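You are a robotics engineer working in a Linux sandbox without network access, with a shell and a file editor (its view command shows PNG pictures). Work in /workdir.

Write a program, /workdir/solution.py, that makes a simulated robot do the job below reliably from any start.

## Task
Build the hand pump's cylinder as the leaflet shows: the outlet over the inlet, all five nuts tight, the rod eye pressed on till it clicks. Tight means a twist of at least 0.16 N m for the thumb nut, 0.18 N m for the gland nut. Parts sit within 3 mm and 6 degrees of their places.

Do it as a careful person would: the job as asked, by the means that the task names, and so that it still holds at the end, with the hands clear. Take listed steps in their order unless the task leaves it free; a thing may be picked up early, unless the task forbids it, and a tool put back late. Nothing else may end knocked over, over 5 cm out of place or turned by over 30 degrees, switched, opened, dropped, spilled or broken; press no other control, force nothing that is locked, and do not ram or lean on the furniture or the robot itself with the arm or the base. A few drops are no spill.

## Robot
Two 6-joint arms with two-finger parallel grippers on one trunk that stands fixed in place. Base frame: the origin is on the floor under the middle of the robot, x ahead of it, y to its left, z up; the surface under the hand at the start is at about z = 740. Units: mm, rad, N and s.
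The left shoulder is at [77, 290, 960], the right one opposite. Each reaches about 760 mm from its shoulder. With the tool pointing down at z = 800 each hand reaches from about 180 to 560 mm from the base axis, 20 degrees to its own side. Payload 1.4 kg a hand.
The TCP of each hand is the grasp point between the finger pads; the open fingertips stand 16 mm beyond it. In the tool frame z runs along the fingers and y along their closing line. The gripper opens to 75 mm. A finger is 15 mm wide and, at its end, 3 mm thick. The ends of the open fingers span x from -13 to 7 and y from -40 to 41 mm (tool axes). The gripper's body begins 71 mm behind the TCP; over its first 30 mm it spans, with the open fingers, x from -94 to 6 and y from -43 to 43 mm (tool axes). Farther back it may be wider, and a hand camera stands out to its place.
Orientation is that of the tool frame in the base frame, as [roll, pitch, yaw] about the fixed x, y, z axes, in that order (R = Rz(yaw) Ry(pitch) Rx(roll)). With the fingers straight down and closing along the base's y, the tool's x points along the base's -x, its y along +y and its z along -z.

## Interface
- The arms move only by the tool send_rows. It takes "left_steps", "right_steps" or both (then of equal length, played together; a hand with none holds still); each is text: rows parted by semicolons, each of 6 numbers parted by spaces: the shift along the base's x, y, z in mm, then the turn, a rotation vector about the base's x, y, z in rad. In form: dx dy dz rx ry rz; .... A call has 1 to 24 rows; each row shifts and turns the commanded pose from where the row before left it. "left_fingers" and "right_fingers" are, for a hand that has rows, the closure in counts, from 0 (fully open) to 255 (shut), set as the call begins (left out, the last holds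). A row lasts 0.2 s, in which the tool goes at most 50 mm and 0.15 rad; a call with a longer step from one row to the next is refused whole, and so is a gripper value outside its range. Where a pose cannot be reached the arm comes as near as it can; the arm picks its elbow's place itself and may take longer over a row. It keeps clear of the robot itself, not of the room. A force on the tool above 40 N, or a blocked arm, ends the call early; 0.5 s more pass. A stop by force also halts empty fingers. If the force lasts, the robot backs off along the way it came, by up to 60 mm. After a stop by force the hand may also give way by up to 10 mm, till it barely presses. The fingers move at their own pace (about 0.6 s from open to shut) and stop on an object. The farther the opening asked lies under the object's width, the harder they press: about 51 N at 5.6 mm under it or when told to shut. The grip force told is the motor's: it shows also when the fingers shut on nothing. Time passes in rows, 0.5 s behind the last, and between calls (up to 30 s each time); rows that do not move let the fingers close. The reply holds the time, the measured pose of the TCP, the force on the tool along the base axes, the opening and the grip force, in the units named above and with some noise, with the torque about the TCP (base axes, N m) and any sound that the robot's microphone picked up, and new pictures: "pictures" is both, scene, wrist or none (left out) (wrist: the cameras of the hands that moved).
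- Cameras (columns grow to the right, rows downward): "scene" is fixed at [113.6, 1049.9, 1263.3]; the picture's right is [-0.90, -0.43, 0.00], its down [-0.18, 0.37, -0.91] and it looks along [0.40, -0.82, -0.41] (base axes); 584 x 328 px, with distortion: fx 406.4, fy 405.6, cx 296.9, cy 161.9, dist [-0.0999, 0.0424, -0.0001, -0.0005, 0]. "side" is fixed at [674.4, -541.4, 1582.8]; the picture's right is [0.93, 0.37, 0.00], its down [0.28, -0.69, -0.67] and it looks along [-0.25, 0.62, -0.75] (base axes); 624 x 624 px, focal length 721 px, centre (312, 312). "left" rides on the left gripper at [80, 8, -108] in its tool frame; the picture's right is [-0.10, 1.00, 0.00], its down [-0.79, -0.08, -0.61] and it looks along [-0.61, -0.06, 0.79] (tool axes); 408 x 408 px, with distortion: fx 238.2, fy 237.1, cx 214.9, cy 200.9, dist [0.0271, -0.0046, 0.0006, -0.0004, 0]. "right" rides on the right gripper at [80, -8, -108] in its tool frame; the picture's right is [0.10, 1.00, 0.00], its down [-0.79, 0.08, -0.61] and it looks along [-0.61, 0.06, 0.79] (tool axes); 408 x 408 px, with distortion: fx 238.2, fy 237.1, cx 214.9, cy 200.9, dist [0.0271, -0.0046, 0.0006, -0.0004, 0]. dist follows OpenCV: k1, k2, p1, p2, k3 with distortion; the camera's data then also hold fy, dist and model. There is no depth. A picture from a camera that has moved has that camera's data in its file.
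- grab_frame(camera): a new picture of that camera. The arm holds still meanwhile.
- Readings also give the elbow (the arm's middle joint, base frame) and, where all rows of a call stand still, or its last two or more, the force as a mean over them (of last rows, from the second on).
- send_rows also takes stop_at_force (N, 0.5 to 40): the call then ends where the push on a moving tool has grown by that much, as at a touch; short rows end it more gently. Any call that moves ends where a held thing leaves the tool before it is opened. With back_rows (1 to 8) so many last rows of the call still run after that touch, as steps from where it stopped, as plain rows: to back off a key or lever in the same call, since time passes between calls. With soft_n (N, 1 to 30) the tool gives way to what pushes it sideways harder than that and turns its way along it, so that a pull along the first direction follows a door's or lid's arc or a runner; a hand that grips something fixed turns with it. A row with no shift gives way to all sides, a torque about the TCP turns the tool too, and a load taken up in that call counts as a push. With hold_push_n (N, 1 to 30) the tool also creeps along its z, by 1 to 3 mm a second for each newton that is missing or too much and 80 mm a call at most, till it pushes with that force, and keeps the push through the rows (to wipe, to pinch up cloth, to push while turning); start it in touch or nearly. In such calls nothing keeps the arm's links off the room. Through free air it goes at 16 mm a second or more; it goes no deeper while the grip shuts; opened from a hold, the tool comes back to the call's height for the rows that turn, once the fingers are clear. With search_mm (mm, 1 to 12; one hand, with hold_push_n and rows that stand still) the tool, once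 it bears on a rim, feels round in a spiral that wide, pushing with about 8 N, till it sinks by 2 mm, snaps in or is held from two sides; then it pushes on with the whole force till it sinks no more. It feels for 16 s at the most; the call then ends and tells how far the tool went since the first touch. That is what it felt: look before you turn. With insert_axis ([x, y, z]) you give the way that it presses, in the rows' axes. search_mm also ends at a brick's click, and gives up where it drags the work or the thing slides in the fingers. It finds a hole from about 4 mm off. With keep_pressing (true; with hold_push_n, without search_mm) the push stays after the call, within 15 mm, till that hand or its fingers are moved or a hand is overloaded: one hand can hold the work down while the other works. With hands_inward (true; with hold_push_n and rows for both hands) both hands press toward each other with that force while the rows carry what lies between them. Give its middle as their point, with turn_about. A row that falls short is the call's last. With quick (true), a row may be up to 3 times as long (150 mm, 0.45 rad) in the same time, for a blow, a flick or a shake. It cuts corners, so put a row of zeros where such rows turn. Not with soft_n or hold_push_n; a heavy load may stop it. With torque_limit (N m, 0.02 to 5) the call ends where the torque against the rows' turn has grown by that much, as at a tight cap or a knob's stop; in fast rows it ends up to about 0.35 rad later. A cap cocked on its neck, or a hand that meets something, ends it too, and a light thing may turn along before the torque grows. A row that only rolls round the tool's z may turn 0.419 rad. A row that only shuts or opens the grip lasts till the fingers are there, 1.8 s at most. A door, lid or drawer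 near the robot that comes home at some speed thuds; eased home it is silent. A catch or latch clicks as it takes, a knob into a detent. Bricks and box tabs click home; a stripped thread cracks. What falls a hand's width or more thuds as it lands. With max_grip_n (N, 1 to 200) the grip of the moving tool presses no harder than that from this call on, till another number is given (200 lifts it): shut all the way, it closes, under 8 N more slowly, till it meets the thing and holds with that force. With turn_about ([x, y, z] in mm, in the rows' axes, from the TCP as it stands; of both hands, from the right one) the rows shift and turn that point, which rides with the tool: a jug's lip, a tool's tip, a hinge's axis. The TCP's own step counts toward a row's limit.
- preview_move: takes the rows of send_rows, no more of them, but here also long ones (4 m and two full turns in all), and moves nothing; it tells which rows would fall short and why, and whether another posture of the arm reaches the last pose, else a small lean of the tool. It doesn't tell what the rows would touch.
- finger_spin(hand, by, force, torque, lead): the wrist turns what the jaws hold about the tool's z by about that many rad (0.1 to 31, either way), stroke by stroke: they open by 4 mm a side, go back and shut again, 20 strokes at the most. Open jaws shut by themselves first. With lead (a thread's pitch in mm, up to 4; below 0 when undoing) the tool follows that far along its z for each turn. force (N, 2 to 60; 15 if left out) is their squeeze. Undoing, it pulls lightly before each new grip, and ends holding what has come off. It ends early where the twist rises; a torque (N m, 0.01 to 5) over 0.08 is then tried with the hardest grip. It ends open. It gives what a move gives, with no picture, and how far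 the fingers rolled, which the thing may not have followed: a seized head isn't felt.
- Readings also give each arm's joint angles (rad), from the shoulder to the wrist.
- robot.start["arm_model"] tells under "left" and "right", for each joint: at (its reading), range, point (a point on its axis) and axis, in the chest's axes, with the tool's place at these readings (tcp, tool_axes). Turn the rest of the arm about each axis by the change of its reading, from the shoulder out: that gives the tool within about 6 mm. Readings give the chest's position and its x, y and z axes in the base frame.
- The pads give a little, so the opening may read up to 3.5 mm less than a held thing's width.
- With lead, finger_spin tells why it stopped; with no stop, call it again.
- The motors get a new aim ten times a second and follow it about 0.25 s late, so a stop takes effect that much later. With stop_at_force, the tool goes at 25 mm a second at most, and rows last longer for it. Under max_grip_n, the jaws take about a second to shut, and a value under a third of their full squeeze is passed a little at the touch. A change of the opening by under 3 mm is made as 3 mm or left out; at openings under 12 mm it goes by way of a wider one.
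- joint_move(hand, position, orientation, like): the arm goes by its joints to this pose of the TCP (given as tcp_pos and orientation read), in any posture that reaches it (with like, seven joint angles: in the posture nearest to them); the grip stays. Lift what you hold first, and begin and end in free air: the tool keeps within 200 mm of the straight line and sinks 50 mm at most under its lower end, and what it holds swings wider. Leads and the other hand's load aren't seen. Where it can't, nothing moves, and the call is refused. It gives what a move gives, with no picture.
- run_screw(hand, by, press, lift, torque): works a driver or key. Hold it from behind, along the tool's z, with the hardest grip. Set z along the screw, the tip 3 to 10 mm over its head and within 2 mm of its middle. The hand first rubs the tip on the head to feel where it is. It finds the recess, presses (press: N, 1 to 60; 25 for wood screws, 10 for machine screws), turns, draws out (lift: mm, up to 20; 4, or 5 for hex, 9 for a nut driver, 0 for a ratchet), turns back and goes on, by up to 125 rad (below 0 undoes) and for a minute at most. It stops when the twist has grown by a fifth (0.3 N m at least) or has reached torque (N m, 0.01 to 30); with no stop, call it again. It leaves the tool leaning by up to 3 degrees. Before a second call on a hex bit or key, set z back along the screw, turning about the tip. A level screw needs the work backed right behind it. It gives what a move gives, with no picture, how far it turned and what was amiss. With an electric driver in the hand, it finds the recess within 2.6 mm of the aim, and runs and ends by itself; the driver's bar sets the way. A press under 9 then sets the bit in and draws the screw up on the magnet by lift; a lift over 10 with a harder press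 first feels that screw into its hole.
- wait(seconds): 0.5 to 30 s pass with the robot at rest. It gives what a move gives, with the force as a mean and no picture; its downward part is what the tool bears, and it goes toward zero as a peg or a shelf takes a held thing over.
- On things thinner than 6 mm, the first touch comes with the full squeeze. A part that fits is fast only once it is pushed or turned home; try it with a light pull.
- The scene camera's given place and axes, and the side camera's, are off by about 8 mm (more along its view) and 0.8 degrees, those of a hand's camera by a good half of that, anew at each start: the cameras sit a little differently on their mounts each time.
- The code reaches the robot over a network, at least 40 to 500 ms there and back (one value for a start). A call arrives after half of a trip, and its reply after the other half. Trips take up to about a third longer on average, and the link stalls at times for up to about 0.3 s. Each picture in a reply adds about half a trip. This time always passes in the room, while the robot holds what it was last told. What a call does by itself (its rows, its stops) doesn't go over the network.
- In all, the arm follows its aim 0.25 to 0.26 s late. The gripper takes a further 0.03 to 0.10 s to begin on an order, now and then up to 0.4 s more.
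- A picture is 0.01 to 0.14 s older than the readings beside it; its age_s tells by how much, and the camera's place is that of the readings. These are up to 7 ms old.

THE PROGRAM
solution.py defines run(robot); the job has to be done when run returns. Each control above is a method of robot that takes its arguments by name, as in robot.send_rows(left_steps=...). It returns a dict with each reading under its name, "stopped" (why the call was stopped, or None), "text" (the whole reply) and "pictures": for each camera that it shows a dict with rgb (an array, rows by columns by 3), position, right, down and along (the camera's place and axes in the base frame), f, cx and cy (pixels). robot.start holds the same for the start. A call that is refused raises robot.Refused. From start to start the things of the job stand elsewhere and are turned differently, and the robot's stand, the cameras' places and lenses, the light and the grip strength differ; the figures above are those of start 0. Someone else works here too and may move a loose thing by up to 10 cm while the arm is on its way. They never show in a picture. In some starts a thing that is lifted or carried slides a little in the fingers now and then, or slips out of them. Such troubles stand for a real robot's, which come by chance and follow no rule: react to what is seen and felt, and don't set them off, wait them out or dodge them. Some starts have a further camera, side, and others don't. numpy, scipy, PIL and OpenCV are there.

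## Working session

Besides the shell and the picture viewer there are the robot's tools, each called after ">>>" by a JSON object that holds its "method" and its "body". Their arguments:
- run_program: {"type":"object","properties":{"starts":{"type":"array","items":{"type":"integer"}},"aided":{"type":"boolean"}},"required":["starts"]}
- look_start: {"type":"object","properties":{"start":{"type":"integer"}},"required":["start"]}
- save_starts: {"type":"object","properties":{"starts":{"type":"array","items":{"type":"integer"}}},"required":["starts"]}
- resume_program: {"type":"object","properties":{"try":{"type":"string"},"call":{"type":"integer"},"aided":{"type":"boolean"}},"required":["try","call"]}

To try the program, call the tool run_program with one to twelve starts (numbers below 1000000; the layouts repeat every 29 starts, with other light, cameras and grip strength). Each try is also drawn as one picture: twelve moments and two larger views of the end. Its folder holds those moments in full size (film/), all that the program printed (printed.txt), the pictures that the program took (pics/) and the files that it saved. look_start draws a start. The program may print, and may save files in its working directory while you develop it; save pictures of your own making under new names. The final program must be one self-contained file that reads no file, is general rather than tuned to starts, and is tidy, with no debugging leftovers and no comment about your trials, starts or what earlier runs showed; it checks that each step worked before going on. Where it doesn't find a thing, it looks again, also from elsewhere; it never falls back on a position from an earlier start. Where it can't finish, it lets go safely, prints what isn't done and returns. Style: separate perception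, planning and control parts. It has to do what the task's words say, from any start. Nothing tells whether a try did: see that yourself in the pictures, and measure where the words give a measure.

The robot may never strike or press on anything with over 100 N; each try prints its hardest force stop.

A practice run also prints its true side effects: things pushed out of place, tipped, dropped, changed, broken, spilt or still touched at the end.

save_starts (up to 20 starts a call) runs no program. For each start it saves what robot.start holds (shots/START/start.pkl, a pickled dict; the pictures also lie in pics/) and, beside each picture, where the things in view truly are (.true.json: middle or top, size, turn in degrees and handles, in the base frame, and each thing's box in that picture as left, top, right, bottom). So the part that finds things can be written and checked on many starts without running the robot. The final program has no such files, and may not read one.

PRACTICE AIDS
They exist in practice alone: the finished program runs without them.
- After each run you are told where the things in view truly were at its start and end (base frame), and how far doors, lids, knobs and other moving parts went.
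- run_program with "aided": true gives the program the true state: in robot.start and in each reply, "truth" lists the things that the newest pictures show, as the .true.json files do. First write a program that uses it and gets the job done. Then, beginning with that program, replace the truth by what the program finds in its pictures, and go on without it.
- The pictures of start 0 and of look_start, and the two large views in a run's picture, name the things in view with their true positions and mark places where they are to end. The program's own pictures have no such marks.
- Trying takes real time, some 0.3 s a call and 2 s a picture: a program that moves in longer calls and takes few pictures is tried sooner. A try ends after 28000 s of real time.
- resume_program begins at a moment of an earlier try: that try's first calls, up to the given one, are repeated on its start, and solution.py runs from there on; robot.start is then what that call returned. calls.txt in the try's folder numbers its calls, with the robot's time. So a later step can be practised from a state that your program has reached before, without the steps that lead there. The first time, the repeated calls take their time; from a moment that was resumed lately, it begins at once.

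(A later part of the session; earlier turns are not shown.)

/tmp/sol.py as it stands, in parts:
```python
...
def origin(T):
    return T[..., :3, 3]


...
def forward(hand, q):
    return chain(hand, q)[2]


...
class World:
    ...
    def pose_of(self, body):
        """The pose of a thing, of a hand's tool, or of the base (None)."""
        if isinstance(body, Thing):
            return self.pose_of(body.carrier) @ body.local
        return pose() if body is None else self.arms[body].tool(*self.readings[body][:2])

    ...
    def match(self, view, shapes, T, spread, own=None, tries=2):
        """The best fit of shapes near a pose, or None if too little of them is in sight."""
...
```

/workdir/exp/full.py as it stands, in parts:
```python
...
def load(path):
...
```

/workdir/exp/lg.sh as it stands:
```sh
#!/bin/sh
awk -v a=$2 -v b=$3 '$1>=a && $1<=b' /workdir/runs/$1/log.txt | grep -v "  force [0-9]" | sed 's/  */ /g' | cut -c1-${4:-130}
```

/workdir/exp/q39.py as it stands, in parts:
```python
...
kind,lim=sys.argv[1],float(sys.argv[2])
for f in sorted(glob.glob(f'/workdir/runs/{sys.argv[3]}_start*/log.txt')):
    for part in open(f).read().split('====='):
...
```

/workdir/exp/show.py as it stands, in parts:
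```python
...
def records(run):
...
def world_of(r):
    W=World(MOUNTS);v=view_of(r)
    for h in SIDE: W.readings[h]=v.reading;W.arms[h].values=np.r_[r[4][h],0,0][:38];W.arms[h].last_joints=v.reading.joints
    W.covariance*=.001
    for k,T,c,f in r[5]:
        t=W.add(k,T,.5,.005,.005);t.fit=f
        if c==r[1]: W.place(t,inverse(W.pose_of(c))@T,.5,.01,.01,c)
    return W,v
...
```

View /workdir/v/b.png

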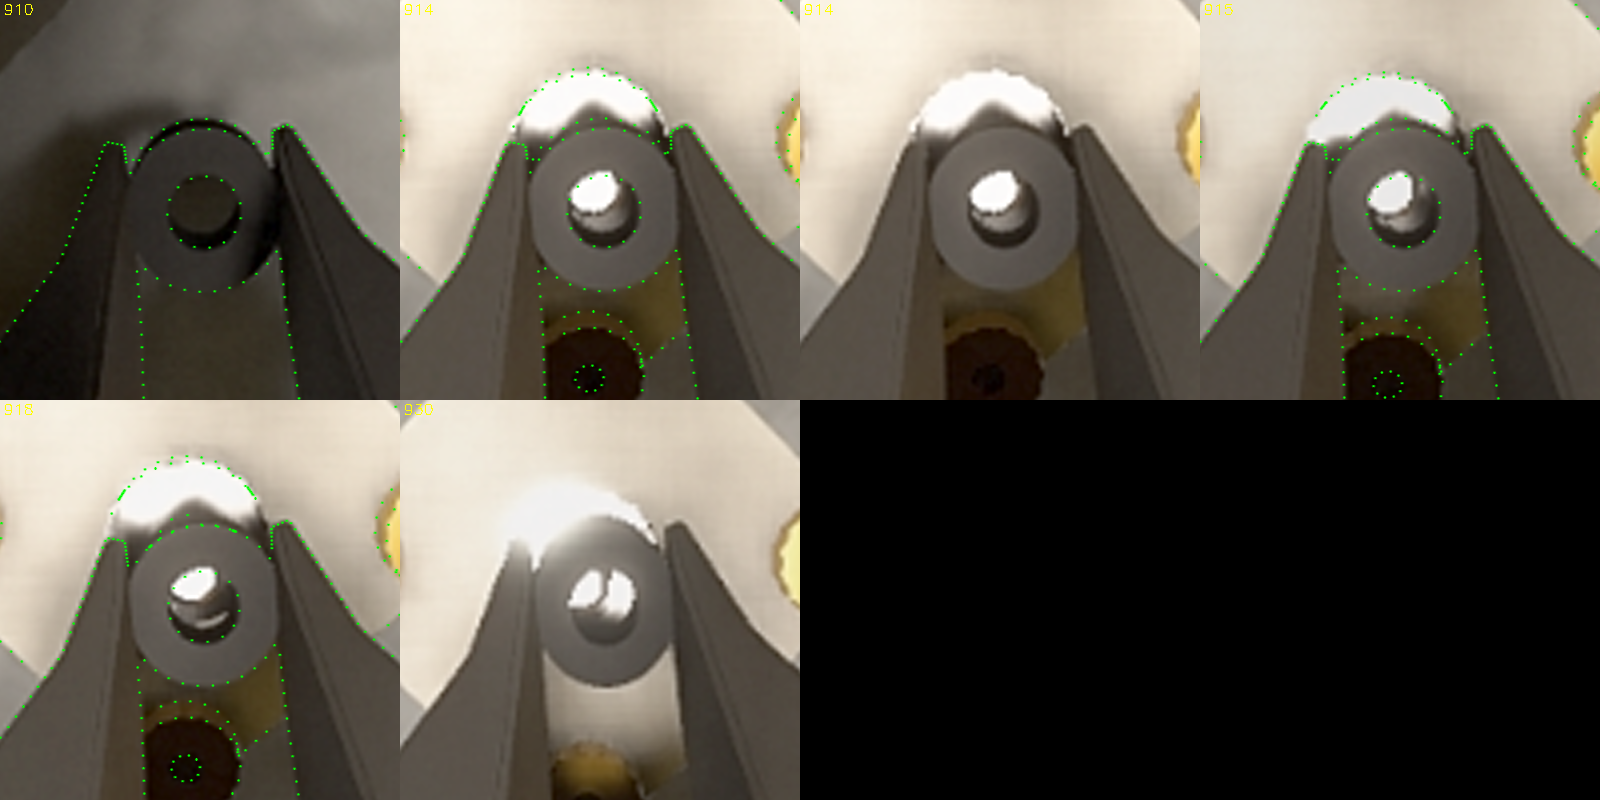

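View /workdir/v/a.png

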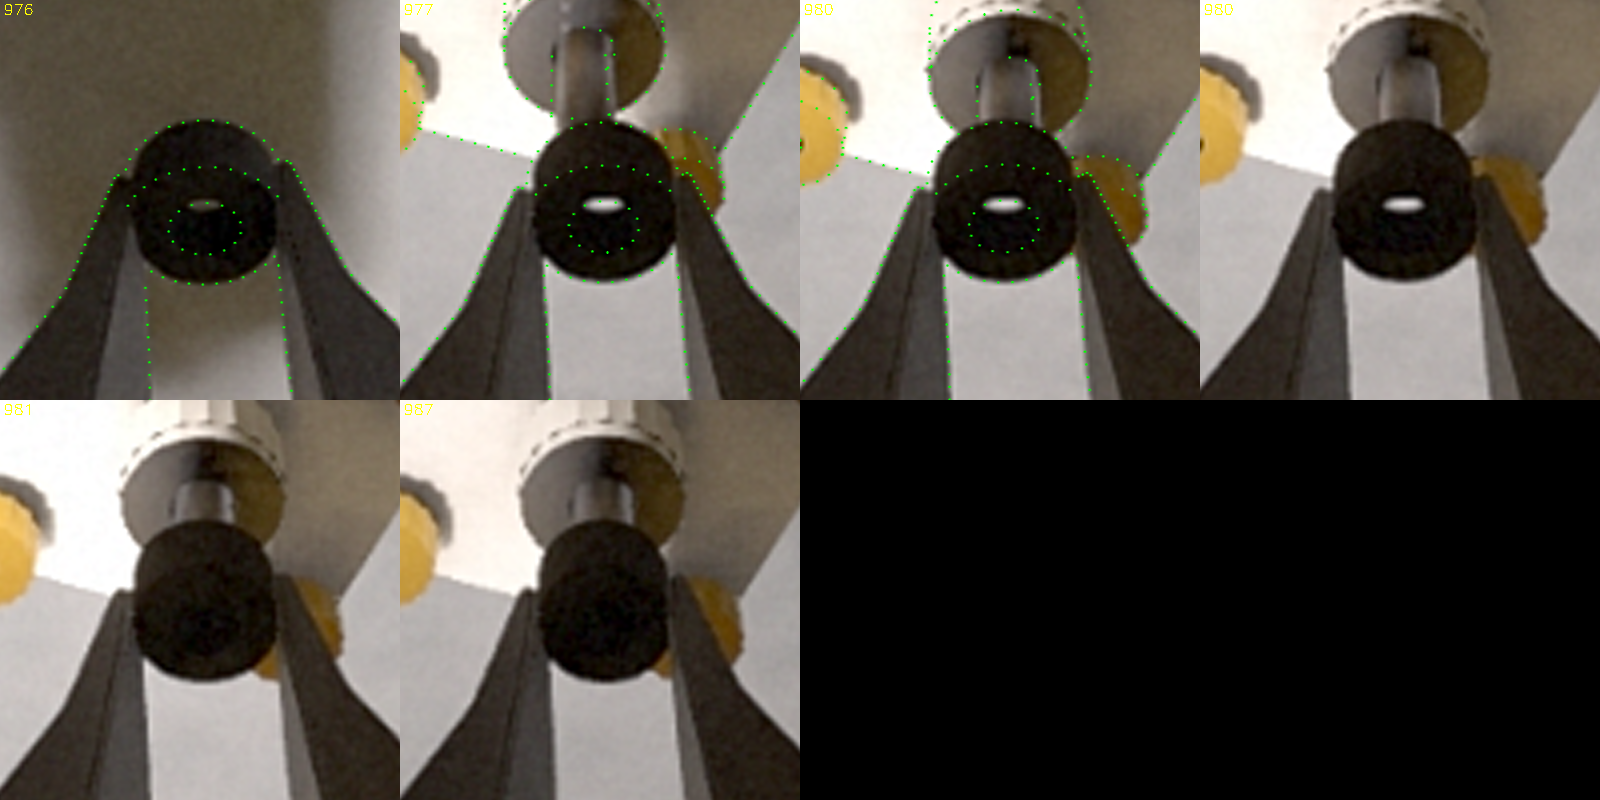

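```bash
cd /workdir/exp; export OMP_NUM_THREADS=1; grep " moved " ../runs/042_*/log.txt | grep -v "foot\|barrel seal" | sed 's/..\/runs\/042_start//; s/\/log.txt//; s/  */ /g; s/moved //' | sort -k3,4 | cut -c1-90 | paste - - | head -60; cat > q40.py <<'E'
import re,sys,glob
kind=sys.argv[1]
for f in sorted(glob.glob(f'/workdir/runs/{sys.argv[2]}_start*/log.txt')):
    L=open(f).read()
    for part in re.split(r'=====',L):
        if f"fit ('{kind}'" in part[:30]:
            o=[]
            for l in part.split('\n'):
                m=re.match(r' *\d+ +(line|press|drive) \[ *(\S+) +(\S+) +(\S+?) *\] \[ *(\S+) +(\S+?) *\] \[(\S+), (\S+), (\S+)\]',l)
                if m: o.append({'line':'L','press':'','drive':'W'}[m[1]]+f'{float(m[4]):.0f}/{float(m[9]):.0f}')
                elif ' miss ' in l and o: o.append('.')
                elif 'heard' in l and o: o.append('SND')
                elif '!!' in l and o: o.append('!'+l.split('!!')[1][4:30])
            print(f.split('/')[-2][:3]+'_'+f.split('/')[-2][9:],' '.join(o).replace('. .','..').replace('. .','..')[:int(sys.argv[3])])
E
python q40.py buffer '04[12]' 100;python q40.py eye '04[12]' 200; python q40.py 'gland seal' 042 260
```

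```text
48: 157 barrel [-0.15 -0.48 0.08 -0. 0. -0. ] 0.48 11.76 0.57	46: 990 buffer [ 0.71 -0.38 -0.32 -0.02 -0.04 0. ] 0.44 1.01 0.57
51: 977 buffer [ 2.19 -0.07 -5.15 0.01 -0.01 0. ] 0.49 28.74 0.57	51: 989 buffer [ 1.16 0.04 2.41 0.01 -0.27 0. ] 0.3 4.22 0.5
26: 918 buffer [-1.02 -2.13 -4.17 -0.12 0.07 0. ] 0.72 0.48 0.87	20: 273 disc [ 2.3 -1.05 -6.09 -0.01 -0.05 0. ] 0.59 62.3 0.74
27: 242 disc [ 1.35 -0.5 -0.85 -0.13 -0.33 0. ] 0.36 7.89 0.75	27: 246 disc [-0.89 0.6 3.41 0.08 0.16 0. ] 0.71 9.36 0.9
46: 347 head [ 1.56 -0.78 0.26 -0.03 -0.06 0.02] 0.82 57.84 0.83	33: 374 thumb nut [ 3.14 2.57 -1.25 -0.06 0.06 0. ] 0.68 0.72 0.81
041_13 L204/1 201/0 198/1 193/1 183/0
041_16 L204/0 200/0 195/1 186/1 180/1
041_21 L202/1 200/0 195/0 186/1 184/1
041_22 
041_23 L204/1 199/1 197/0 190/1 182/0
041_24 L204/1 199/1 193/1 183/-0
041_25 L204/1 195/1 186/1 183/0
041_28 L202/0 195/1 187/0 181/0
042_20 L202/0 199/0 195/1 186/1 183/1
042_26 L209/5 208/6 W209/2 W204/2 204/4 204/6 203/10 203/13 203/17 202/20 201/23 200/24 200/23 200/24 200/2
042_27 L204/2 202/1 199/-1 191/1 185/2 180/3
042_32 L205/0 201/1 197/1 191/0 182/0
042_33 L206/4 203/-0 200/1 196/2 189/0 182/2
042_34 L203/1 197/0 191/1 182/2
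042_40 L205/6 205/4 W201/1 197/-0 192/1 184/1
042_44 L207/2 206/4 W206/2 W202/-1 194/1 186/1 183/1
042_46 L206/2 199/-1 194/1 187/-0 182/0
042_51 L204/2 204/4 204/4 204/8 204/12 204/17 204/18 203/22 203/21 203/23 ! buffer does not go down. ! buff
041_13 L204/1 201/0 198/6 198/8 198/10 198/15 SND 197/19
041_16 L204/1 203/2 196/2 196/7 196/7 195/10 195/12 194/17 SND 193/20
041_21 L207/7 206/6 W202/-2 197/1 197/6 197/7 197/11 197/16 SND 196/19
041_23 L205/1 203/1 198/1 196/5 196/8 195/10 SND 194/12
041_24 L202/1 201/1 199/3 199/6 199/8 199/12 SND 198/15
041_25 L204/2 199/3 199/8 199/8 199/12 198/15 SND 198/18
041_28 L204/1 204/1 196/4 196/6 195/9 195/12 195/15 SND 194/18
042_20 L204/0 201/1 199/4 199/7 198/10 198/13 198/17 SND 197/21
042_27 L204/2 201/0 197/3 196/5 195/8 195/11 194/15 SND 194/14
042_32 L204/1 202/1 198/2 197/4 197/9 196/12 SND 196/13
042_33 L204/1 202/0 199/2 199/6 198/9 SND 198/13
042_34 L205/2 199/2 199/2 199/4 199/8 SND 198/11
042_40 L203/1 200/-0 198/5 198/7 197/11 197/14 SND 196/18
042_44 L204/1 199/0 199/8 199/7 199/12 199/15 198/19 SND 197/23
042_46 L202/1 199/1 199/8 199/9 199/12 199/16 199/21 SND 198/24
042_20 L206/2 205/3 W205/1 205/4 205/5 203/8 202/10 198/11 197/12 197/3 197/5 196/8 194/11 190/12 182/12 178/15 178/14
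042_26 L206/4 205/4 W205/2 205/4 204/5 201/7 198/8 195/9 195/5 195/4 193/10 190/10 187/9 179/8 177/9
042_27 L204/4 205/2 203/5 204/8 202/9 200/11 198/12 195/11 195/5 195/6 195/9 191/10 184/13 177/13
042_32 L205/5 205/4 W205/3 205/1 205/6 205/8 202/12 202/14 193/15 193/4 193/5 192/11 192/12 188/16 179/15 177/17
042_33 L206/8 206/5 W206/8 205/4 205/4 204/10 204/10 203/12 201/12 197/13 197/5 197/4 197/8 196/13 190/12 178/14 175/12
042_34 L206/4 206/1 W206/4 W206/2 206/5 206/5 206/8 203/11 203/13 198/14 193/13 193/6 193/5 193/8 193/13 187/15 179/15 175/16
042_40 L205/1 204/2 205/2 205/4 202/8 198/8 195/8 195/2 195/6 194/8 185/7 178/10 176/9
042_44 L205/1 205/4 W205/4 205/6 205/5 203/7 203/10 201/13 198/13 195/12 195/3 195/5 195/7 194/12 188/12 180/17 180/18 180/22 179/25 179/25 179/24
042_46 L206/2 206/4 W206/2 W206/3 206/3 205/6 203/6 201/9 200/10 198/9 196/8 196/3 195/5 195/10 188/9 180/11 180/14 180/18 176/22
042_51 L206/3 206/4 W206/0 206/3 205/6 205/9 203/10 203/14 196/14 196/5 196/5 196/9 196/13 192/14 183/16 177/15
```

```bash
cd /workdir/exp; ./lg.sh 042_start48 205 252 150; echo;  ./lg.sh 042_start43 522 816 130 | grep -v " miss " | grep -v "spot.*(0\.[0-3]\|None"
```

```text
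 205 released ((0.65), (1.7), 119) [-0.02 -0.24 45.01]
 205 ===== 4 fit ('disc',) 644.4
 205 move disc right [ 5.3 10. 0.39] from [ 568.95 -226.09 760.53] 0 to [406. -48. 740.]
 207 hover disc ((0.76), (0.3), 77)
 209 miss [-6.98 2.84 0.16] 0
 212 surprise [ 1. -8. -7. -35. -2. -0.] [1.4, 0.1, 4.4]
 212 miss [-16.18 1.5 -6. ] 0
 215 miss [-4.35 5.16 -5.81] 0
 218 miss [-2.84 1.93 1.12] 0
 220 surprise [ 3. 13. -30. 12. 2. 2.] [-4.2, -0.7, 0.4]
 221 miss [ 1.34 -0.37 7.38] 0
 224 miss [-1.29 -1.66 2.82] 0
 227 miss [-4.47 -2.09 -4.27] 0
 228 surprise [ 5. -24. 34. -18. -3. 0.] [0.5, 0.7, -1.7]
 230 miss [-0.05 -0.42 -1.91] 0
 231 width 37.0
 232 held ((0.87), (0.4), 88) [-0.37 -0.1 -0.11 0. 0. -0. ] 37.0
 236 !! something is under the disc.
 240 !! something is under the disc.
 244 !! something is under the disc.
 248 !! something is under the disc.
 252 !! something is under the disc.

 522 ===== 12 fit ('thumb nut', 3) 1503.8
 522 move thumb nut right [ 7.97 -135. 0.64] from [ 562.08 -173.85 765.91] 179 to [ 454. -127. 763.1]
 524 hover thumb nut ((0.49), (9.8), 78)
 527 width 20.9
 528 held ((0.52), (5.8), 70) [ 1.41 0.06 -0.01 0. -0.09 -0. ] 20.9
 529 [529] stopped in row 7 (right hand): the held thing left the tool; the commanded pose is now the measured one
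 530 surprise [ 8. -21. 10. -10. 16. -10.] [0.2, 0.2, -0.5]
 530 !! the right arm was stopped on its way: stopped in row 7 (right hand): the held thing left the tool; the commanded pose is n
 530 !! the thumb nut slipped out of the fingers.
 530 gone gland seal
 538 spot [ 366. -126. 752.] [('thumb nut', (0.52), 177)]
 578 surprise [ -2. -2. -26. 2. -1. -0.] [-2.5, 1.7, -0.2]
 607 spot [ 362. -170. 752.] [('buffer', (0.48), 89)]
 612 spot [ 526. -142. 752.] [('thumb nut', (0.41), 7)]
 639 spot [414. 510. 752.] [('gland nut', (0.66), 1)]
 648 spot [302. 286. 752.] [('gland nut', (0.4), 110)]
 648 move thumb nut right [ 8.05 -135. 0.73] from [ 365.01 -126.31 754.99] 179 to [446.95 -88.95 763.1 ]
 650 hover thumb nut ((0.46), (10.4), 77)
 652 surprise [ -3. 21. 3. 83. -19. -4.] [-0.9, -0.3, 7.4]
 655 surprise [-11. 9. 1. 49. 11. -9.] [-1.4, 1.0, 4.7]
 658 surprise [ -6. 14. -5. 30. -12. -5.] [-0.6, -1.0, 4.2]
 661 surprise [ -0. 31. -7. -20. -2. -0.] [-8.1, -4.8, 14.2]
 664 surprise [ -6. 27. -2. -24. -8. -6.] [-7.0, -3.9, 12.0]
 665 width 21.3
 666 held ((0.64), (13.2), 77) [ 2.8 0.07 0.69 0. -0.08 -0. ] 21.3
 666 !! the thumb nut cannot be placed as it is held.
 670 !! something is under the thumb nut.
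 674 put [-2.34 -0.39 1.09 -0. 0. 0. ]
 676 gone buffer
 676 gone thumb nut
 682 spot [332. 12. 752.] [('thumb nut', (0.68), 0)]
 688 spot [ 340. -152. 752.] [('buffer', (0.72), 1)]
 704 spot [392. 120. 752.] [('thumb nut', (0.45), 94)]
 737 spot [422. 130. 752.] [('gland nut', (0.46), 83)]
 814 moved foot [ 0.1 -2.57 0.08 -0. -0.01 0. ] 0.37 19.22 0.47
 816 hover thumb nut ((0.67), (0.6), 54)
 816 !! the thumb nut lies the other way round.
```

```bash
cd /workdir/exp; export OMP_NUM_THREADS=1; python show.py 042_start48 207 212 232 233 237 241 245 249; sed -n '233,236p;249,252p' ../runs/042_start48/calls.txt | cut -c1-250
```

```text
233 705.8 s send_rows
234 708.2 s send_rows
235 710.2 s send_rows
236 712.0 s send_rows
249 742.7 s send_rows
250 745.3 s send_rows
251 747.2 s send_rows
252 749.0 s send_rows
```

View /workdir/v/a.png

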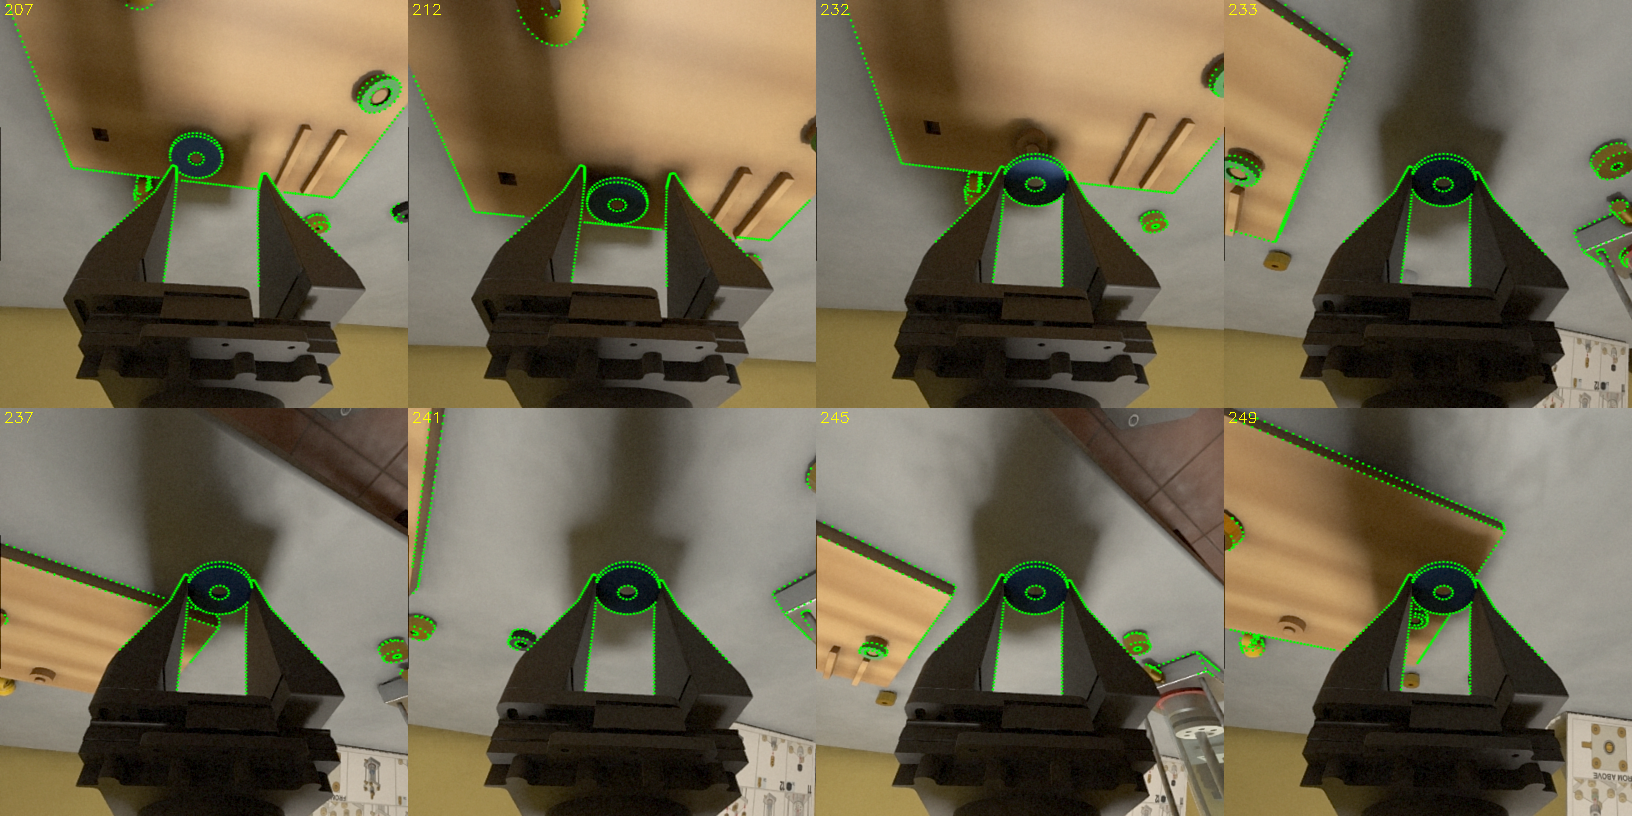

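```bash
cd /workdir/exp; export OMP_NUM_THREADS=1; cat > q41.py <<'E'
from show import *
import full
R=records('042_start48')
for r in R:
    if r[0]>204 or (r[1]=='right' and r[0]>60):
        W,v=world_of(r);print(r[0],r[1],r[3][0],r[3][1].round(1),origin(W.pose_of(r[1])).round(),origin(forward(r[1],r[3][0])).round(),[t['centre'] for t in r[6] if t['name']=='valve disc'] if r[0]>204 else '')
for c in (64,144,205):
    n,k,job=full.load(f'../runs/042_start48/ck_{c}.pkl');a=job.arms['right'];print((a.lead*1000).round(),a.adrift,(a.lag*1000).round())
E
python q41.py; grep -n "\[[0-9]*\] " ../runs/042_start48/log.txt | head; grep "have" ../runs/042_start48/log.txt; grep -h "  put " ../runs/042*/log.txt | sed 's/\[/ /' | awk '{print int($5+10.5)-10}' | sort -n | uniq -c | paste -s
```

```text
62 right [0.34 0.74 1.56 0.17 1.1  1.58] [ 0.9  1.  -1.  -0.8 -1.   0.8] [540. -31. 859.] [537. -10. 877.] 
116 right [ 0.4   1.05  0.88  0.93  1.55 -0.16] [ 1.   1.  -1.  -1.  -0.7 -0.9] [ 524. -111.  807.] [544. -96. 817.] 
118 right [ 0.39  1.14  0.84  0.89  1.55 -0.15] [-1.   1.   1.  -1.   1.   0.3] [ 530. -111.  777.] [ 554. -103.  787.] 
121 right [ 0.37  1.16  0.78  0.91  1.55 -0.18] [ 0.9  1.   1.  -1.  -1.  -1. ] [ 539. -119.  777.] [ 563. -109.  787.] 
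123 right [ 0.37  1.1   0.77  0.98  1.57 -0.18] [-0.9 -1.  -1.   1.   0.9 -0.9] [ 537. -118.  809.] [ 562. -112.  822.] 
124 right [0.82 0.6  1.78 0.47 1.58 0.01] [ 1.  -1.   0.9 -1.   0.8  1. ] [339. -36. 787.] [339.  -2. 799.] 
128 right [0.83 0.6  1.77 0.48 1.57 0.01] [ 0.9 -1.  -0.9  0.9  1.  -1. ] [338. -32. 790.] [338.   2. 802.] 
205 left [ 0.48 -0.05  1.87  0.9   1.57  0.04] [-0.9 -1.  -1.   1.   0.9 -0.8] [338. 150. 980.] [340. 152. 984.] [[573.0, -217.0, 762.0]]
207 right [ 0.18  1.03  0.92  0.91  1.57 -0.05] [ 0.9  1.  -1.  -1.  -0.9 -1. ] [ 552. -214.  809.] [ 574. -207.  818.] [[573.0, -217.0, 762.0]]
209 right [ 0.16  1.11  0.91  0.84  1.58 -0.06] [-0.9  1.  -1.  -0.8  0.9 -1. ] [ 560. -223.  776.] [ 583. -222.  784.] [[573.0, -217.0, 762.0]]
212 right [ 0.16  1.14  0.86  0.91  1.58 -0.06] [ 0.9  1.   0.8 -1.   1.   1. ] [ 551. -225.  769.] [ 574. -220.  777.] [[573.0, -217.0, 762.0]]
215 right [ 0.16  1.19  0.76  0.93  1.58 -0.06] [ 0.8  1.  -0.  -1.   1.   0.9] [ 563. -221.  770.] [ 588. -219.  779.] [[573.0, -217.0, 762.0]]
218 right [ 0.15  1.17  0.77  0.93  1.57 -0.08] [ 0.5  1.  -0.9  0.1 -0.9 -0.9] [ 565. -224.  777.] [ 590. -221.  786.] [[572.0, -216.0, 762.0]]
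221 right [ 0.15  1.18  0.73  0.95  1.58 -0.07] [ 0.9  0.9  1.  -1.   1.   1. ] [ 569. -226.  783.] [ 595. -224.  793.] [[572.0, -216.0, 762.0]]
224 right [ 0.14  1.17  0.77  0.93  1.58 -0.07] [-0.9  1.   1.  -1.  -1.  -0.9] [ 566. -228.  778.] [ 591. -228.  786.] [[572.0, -216.0, 762.0]]
227 right [ 0.14  1.18  0.77  0.93  1.58 -0.06] [-0.9  1.   0.8 -1.   0.9  1. ] [ 563. -228.  771.] [ 589. -229.  780.] [[572.0, -216.0, 762.0]]
230 right [ 0.14  1.2   0.73  0.94  1.58 -0.06] [-0.9 -0.2  1.  -1.   0.9  1. ] [ 567. -226.  774.] [ 594. -227.  784.] [[572.0, -216.0, 762.0]]
232 right [ 0.15  1.13  0.74  1.    1.59 -0.05] [-0.9 -1.   0.6  0.6  0.9 -1. ] [ 565. -224.  806.] [ 590. -227.  818.] [[569.0, -216.0, 797.0]]
233 right [ 0.69  0.76  1.53  0.57  1.57 -0.02] [ 0.8 -1.   1.  -1.  -0.6 -0.6] [406. -47. 780.] [408. -16. 791.] [[410.0, -38.0, 772.0]]
237 right [ 0.53  0.43  2.12  0.32  1.59 -0.01] [-1.  -1.   1.  -1.   0.8  0.7] [ 346. -156.  780.] [ 352. -132.  787.] [[350.0, -147.0, 771.0]]
241 right [ 0.72  0.98  1.1   0.78  1.57 -0.01] [ 0.9  1.  -1.   1.  -0.8  0.8] [442.  -0. 786.] [443.  33. 797.] [[446.0, 9.0, 778.0]]
245 right [ 0.7   0.49  2.01  0.37  1.57 -0.02] [-0.7 -1.   1.  -1.  -0.8 -0.9] [334. -97. 782.] [338. -68. 790.] [[338.0, -88.0, 773.0]]
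249 right [ 0.44  0.63  1.71  0.53  1.59 -0.01] [-0.9  1.  -1.   1.   0.9  1. ] [ 431. -146.  797.] [ 436. -124.  803.] [[434.0, -137.0, 788.0]]
[[ -9.  -8.  -3.  -9. -11. -14.]
 [  7.   1.   1.   6.  10.   9.]] set() [-13. -13.  12.   7.  12. -18.]
[[-11.  -9.  -0. -14.  -9.  -9.]
 [  8.  -3.   5.   4.   9.  11.]] set() [-15. -17.  17.   3.   6.   6.]
[[-11.  -9.  -0. -14.  -9.  -9.]
 [  8.  -3.   5.   4.   9.  11.]] set() [-15. -17.  17.   3.   6.   6.]
75: 143 [143] heard: thud
  64 have board [ 507.53 -219.85  745.93] 0 1.0
  64 have foot [489.66  25.95 823.65] 0 0.42
  64 have head [348.5  187.16 757.29] 0 0.5
  64 have piston [465.51 323.6  821.63] 0 0.52
  64 have barrel [478.7  169.62 797.57] 0 0.21
  64 have thumb nut [331.45  34.67 747.01] 0 0.71
  64 have buffer [585.07  -1.5  744.96] 0 0.78
  64 have disc [ 569.29 -225.82  762.66] 0 0.77
  64 have thumb nut [ 401.82 -334.64  747.  ] 0 0.71
  64 have thumb nut [ 482.46 -274.16  759.04] 0 0.7
  64 have eye [ 632.75 -262.29  750.2 ] 88 0.53
  64 have barrel seal [ 553.91 -141.64  762.78] 0 0.84
  64 have ball [ 417.89 -129.36  761.16] 0 0.4
  64 have gland seal [ 492.04 -135.93  763.21] 0 0.76
  64 have thumb nut [627.58 -77.95 747.02] 0 0.72
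  64 have gland nut [573.05  52.5  748.48] 0 0.69
      5 -1	     20 0	     38 1	     14 2	      4 3	      5 4	      2 5	      1 6
```

```bash
cd /workdir/exp; export OMP_NUM_THREADS=1; python show.py 042_start43 524 528 530 650 666 667 676 816; ./lg.sh 042_start43 360 385 130; ./lg.sh 042_start43 650 676 100 | grep miss;  ./lg.sh 042_start43 810 816 100; cat > q42.py <<'E'
from show import *
R=records(sys.argv[1]);last={}
for r in R:
    if int(sys.argv[2])<=r[0]<=int(sys.argv[3]):
        for t in r[6]:
            key=(t['name'],)+tuple(np.round(np.array(t['centre'])/6))
            if key not in last and any(n in t['name'] for n in sys.argv[4:]): last[key]=1;print(r[0],t['name'],t['centre'],t['tilt'],end=' | ')
E
python q42.py 042_start43 515 816 'thumb' 'gland' buffer
```

```text
 360 ===== 8 fit ('thumb nut', 2) 1070.0
 360 move thumb nut right [4.01 0. 0.46] from [ 391.19 -308.28 740.07] 0 to [346. -36. 740.]
 362 hover thumb nut ((0.83), (0.4), 57)
 364 miss [0.22 0.95 1.16] 0
 365 width 21.5
 366 held ((0.77), (0.4), 46) [ 0.02 -0.11 0.13 0. 0. 0. ] 21.5
 367 [367] stopped in row 8 (right hand): the held thing left the tool; the commanded pose is now the measured one
 368 surprise [ -8. -22. 13. -8. 12. 12.] [1.4, 0.7, -0.3]
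 368 !! the right arm was stopped on its way: stopped in row 8 (right hand): the held thing left the tool; the commanded pose is n
 368 !! the thumb nut slipped out of the fingers.
 379 spot [ 558. -176. 752.] [('thumb nut', (0.42), 176), ('thumb nut', (0.24), 3)]
 379 move thumb nut right [ 4.41 45. 0.55] from [ 669.95 -118.38 739.88] 0 to [346. 24. 740.]
 380 hover thumb nut ((0.92), (0.5), 68)
 382 miss [ 0.4 -1.19 0.04] 0
 383 width 21.9
 384 held ((0.9), (0.4), 60) [ 0.14 -0.03 -0.02 0. -0. -0. ] 21.9
 652 miss [18.84 9.89 19.93] 0
 655 miss [-6.14 6.63 4.11] 0
 658 miss [-2.08 -7.65 1.87] 0
 661 miss [-6.88 -6.86 -0.6 ] 0
 664 miss [-2.34 -0.41 -0.73] 0
 810 spot [714. 482. 752.] [('gland nut', (0.18), 7)]
 812 spot [566. 482. 752.] [('gland nut', (0.04), 91)]
 814 moved foot [ 0.1 -2.57 0.08 -0. -0.01 0. ] 0.37 19.22 0.47
 815 spot [290. 154. 752.] [('gland nut', (0.09), 82)]
 815 spot [690. 440. 752.] [('gland nut', (0.03), 4)]
 815 spot [564. 452. 752.] [('gland nut', (0.03), 0)]
 815 move thumb nut left [2.39 0. 0.33] from [333.22 11.49 737.52] 0 to None
 816 hover thumb nut ((0.67), (0.6), 54)
 816 !! the thumb nut lies the other way round.
516 gland seal [501.0, -74.0, 762.0] 0 | 516 rubber buffer [401.0, -216.0, 752.0] 46 | 516 thumb nut [400.0, 214.0, 905.0] 0 | 516 thumb nut [367.0, -127.0, 747.0] 180 | 516 thumb nut [408.0, 146.0, 904.0] 0 | 516 thumb nut [333.0, 207.0, 905.0] 0 | 516 gland nut [394.0, 490.0, 748.0] 0 | 528 gland seal [491.0, -76.0, 771.0] 5 | 528 rubber buffer [391.0, -213.0, 752.0] 90 | 529 gland seal [483.0, -33.0, 780.0] 5 | 529 rubber buffer [361.0, -161.0, 752.0] 90 | 544 gland seal [487.0, -34.0, 780.0] 5 | 544 thumb nut [366.0, -126.0, 748.0] 175 | 571 gland seal [475.0, -32.0, 779.0] 55 | 572 gland seal [474.0, -33.0, 779.0] 56 |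 631 gland seal [467.0, -25.0, 779.0] 56 | 631 thumb nut [360.0, -122.0, 747.0] 180 | 666 gland seal [490.0, -33.0, 777.0] 56 | 666 rubber buffer [342.0, -152.0, 745.0] 180 | 666 thumb nut [359.0, -124.0, 747.0] 180 | 
```

View /workdir/v/a.png

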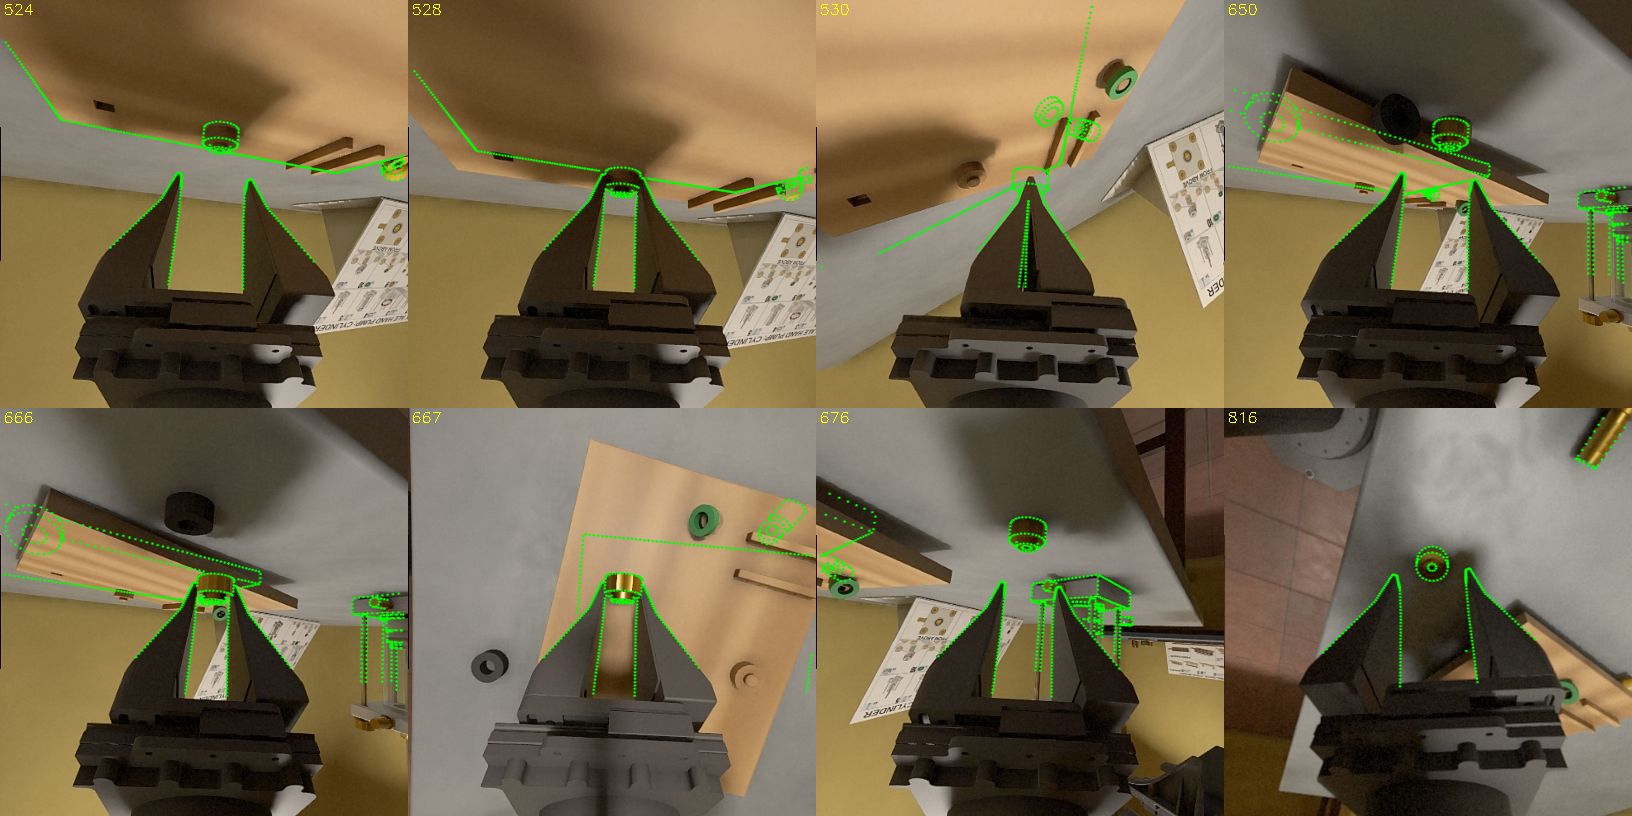

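```bash
cd /workdir/exp; python q40.py piston 042 130; python q40.py disc 042 200; python q40.py head 042 330; python q40.py 'gland nut' 042 130; ./lg.sh 042_start26 420 428 200; ./lg.sh 042_start34 316 325 130
```

```text
042_20 L138/-0 131/-1 118/0 99/-1 80/0 62/-1 45/1
042_26 L137/0 129/-0 116/0 97/-0 78/-1 61/-2 46/1 46/6 46/9
042_27 L138/-0 129/-0 113/0 97/0 77/1 57/0 46/4 46/2 45/9
042_32 L138/0 131/0 118/-1 96/-0 80/0 63/1 46/5 46/6 46/9 46/14
042_33 L137/-0 130/-0 116/1 97/-0 80/-1 63/1 46/3 46/5 45/8
042_34 L139/0 131/1 115/-0 98/-0 79/-0 62/1 46/2 46/5 46/8 46/12
042_40 L139/-0 132/-0 118/-0 98/-1 80/0 64/-0 45/0
042_43 L139/0 129/-0 111/0 90/-1 71/-1 57/0 46/1 46/5 45/9
042_44 L138/0 131/-1 115/-1 97/-0 81/-1 63/-0 47/3 46/6 46/11 46/14
042_46 L136/-0 128/-0 114/-1 95/-0 76/-0 57/0 46/2 46/4 45/10
042_48 L138/-1 130/-1 118/0 97/-0 78/0 61/-1 46/1 46/5
042_51 L138/0 129/-0 112/0 93/-1 75/0 59/-1 46/2 46/5 45/8
042_20 L204/0 201/0 195/0 185/1
042_26 L204/0 200/0 195/1 186/0 183/1
042_27 L206/4 203/1 206/2 206/4 206/3 W209/3 208/4 208/5 208/4 W208/1 201/0 191/-1 185/0
042_32 L203/1 200/-0 193/0 187/0 184/1 SND
042_33 L204/1 202/1 194/1 187/1 182/1 SND
042_34 L203/0 202/1 196/1 189/2 183/1 SND
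042_40 L203/1 200/1 195/1 187/1 182/1 SND
042_43 L203/0 198/1 191/-0 186/1 182/1 SND
042_44 L206/1 202/-0 197/1 192/1 182/-0 SND
042_46 L203/0 201/0 195/0 187/1 182/1
042_48 
042_51 L203/1 202/0 198/0 193/0 186/2 SND
042_20 L196/-1 189/-1 178/-2 164/4 163/13 163/11 163/11 W164/4 164/4 164/6 164/10 164/10 164/11 W153/-2 151/3 151/7 150/9 150/11 150/11 W140/-2 139/-1 140/4 139/8
042_26 L197/0 190/-1 179/-1 163/2 162/14 163/10 163/10 163/8 W154/-2 149/2 149/5 149/4 149/10 149/8 149/11 W140/-3 138/-2
042_27 L197/-0 190/-0 178/-1 161/-1 150/6 149/11 149/11 149/10 W149/3 143/-1 139/-0
042_32 L194/-1 189/-1 181/-1 164/2 163/14 163/9 163/10 163/10 W152/-3 150/3 150/3 150/6 150/8 150/9 W139/-2 138/1
042_33 L195/-1 187/-1 172/-1 157/-1 150/8 149/14 149/10 150/9 W140/-1 138/-1
042_34 L196/-1 188/-2 175/-1 164/4 149/7 149/13 138/2 ! head was stopped on its w ! head is not yet home...
042_40 L197/-1 192/-1 184/-2 171/-0 162/8 161/19 162/9 162/10 W162/3 162/1 162/2 162/7 161/8 161/8 W153/-1 149/2 148/4 148/6 148/8 148/9 W139/-2
042_43 L203/3 203/4 W203/3 W203/4 . L195/-2 188/-2 173/-0 157/-0 149/10 149/14 149/11 149/9 W140/-2 139/0
042_44 L197/-0 190/-1 180/4 168/5 155/5 148/16 148/13 149/10 W139/-2
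042_46 L195/-1 188/-1 183/7 182/9 182/10 182/11 W182/-0 182/3 182/5 182/8 182/9 182/10 W170/-2 169/5 169/4 169/10 169/10 169/10 W169/2 169/4 169/5 169/8 169/10 169/11 W168/3 169/4 169/3 169/9 168/10 168/11 W168/3 168/3 168/5 168/10 168/10 168/10 W168/3 168/6 168/4 168/8 168/10 168/11 W168/4 168/0 168/3 167/10 167/10 167/9 W167/3 ! head
042_51 L196/0 191/-2 180/-2 164/1 163/14 163/10 163/8 163/10 W154/-4 149/1 149/6 149/6 149/11 149/9 149/9 W139/-2
042_20 L188/0 185/0 178/0 172/1 169/3
042_26 L189/1 184/1 177/0 170/3
042_27 L190/1 187/0 183/-1 176/0 170/4
042_32 L190/1 186/-0 181/0 173/4 173/5 173/9 173/15 172/17 167/14
042_33 L188/1 184/1 177/0 172/0 170/5
042_34 L187/1 185/1 181/0 174/0 174/7 174/10 173/14 173/16 173/15 172/15 171/3
042_40 L190/1 186/-0 180/-0 172/4 172/7 172/9 172/15
042_44 L189/0 185/1 180/1 173/6 173/8 173/11 173/15 173/15 173/16 W172/1 173/0 172/4 172/7 172/11 169/12
042_46 L189/0 188/1 180/0 171/1 171/2 170/5
042_51 L189/0 187/0 185/-0 177/-1 173/4 173/6 173/9 169/11
 421 spot [196. 18. 752.] [('thumb nut', (0.73), 0)]
 421 move thumb nut left [ 4.16 -20. 1.43] from [197.69 27.6 740.11] 0 to None
 422 [422] left hand out of reach, approached as far as the arm can: row 6 (row 6: the arm would meet the robot's body; short by 11.0 mm and 0.122 rad)
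 424 surprise [ -7. -18. 13. -13. -10. -16.] [-0.1, 0.9, 0.3]
 424 !! the left arm was stopped on its way: out of reach.
 424 move thumb nut left [ 4.15 -20. 1.41] from [197.77 27.27 740.11] 0 to None
 425 hover thumb nut ((0.89), (0.3), 55)
 427 miss [-1.29 1.88 3.68] 0
 316 press [ 0.92 -1.63 175.09] [0. 0.7] [0.0, -0.9, -1.2] 19.7 
 317 press [ 0.84 -1.1 163.53] [-0. 0.2] [-0.8, 0.7, 3.7] 19.7 
 318 press [ 0.65 0.48 148.83] [-0.7 -0.1] [-1.8, 1.7, 7.0] 19.7 
 319 press [ 0.65 0.89 148.69] [-1.1 -0.1] [-4.5, 3.5, 13.2] 19.7 
 320 [320] stopped in row 1 (left hand): the force on the tool passed its limit at 40 N (the readings are from after the stop); th
 322 press [ 0.07 1.73 137.9 ] [-0.5 0.5] [-0.3, 0.6, 1.9] 19.7 stopped in row 1 (left hand): the force on the tool passed its lim
 322 !! the head was stopped on its way in: stopped in row 1 (left hand): the force on the tool passed its limit at 40 N (the read
 325 chose 0.86 1.1 [ 0.06 0.85 138.25] 0.25 [-0. 0.]
 325 released ((0.86), (3.2), 199) [ 0.06 0.85 138.25]
 325 !! the head is not yet home.
```

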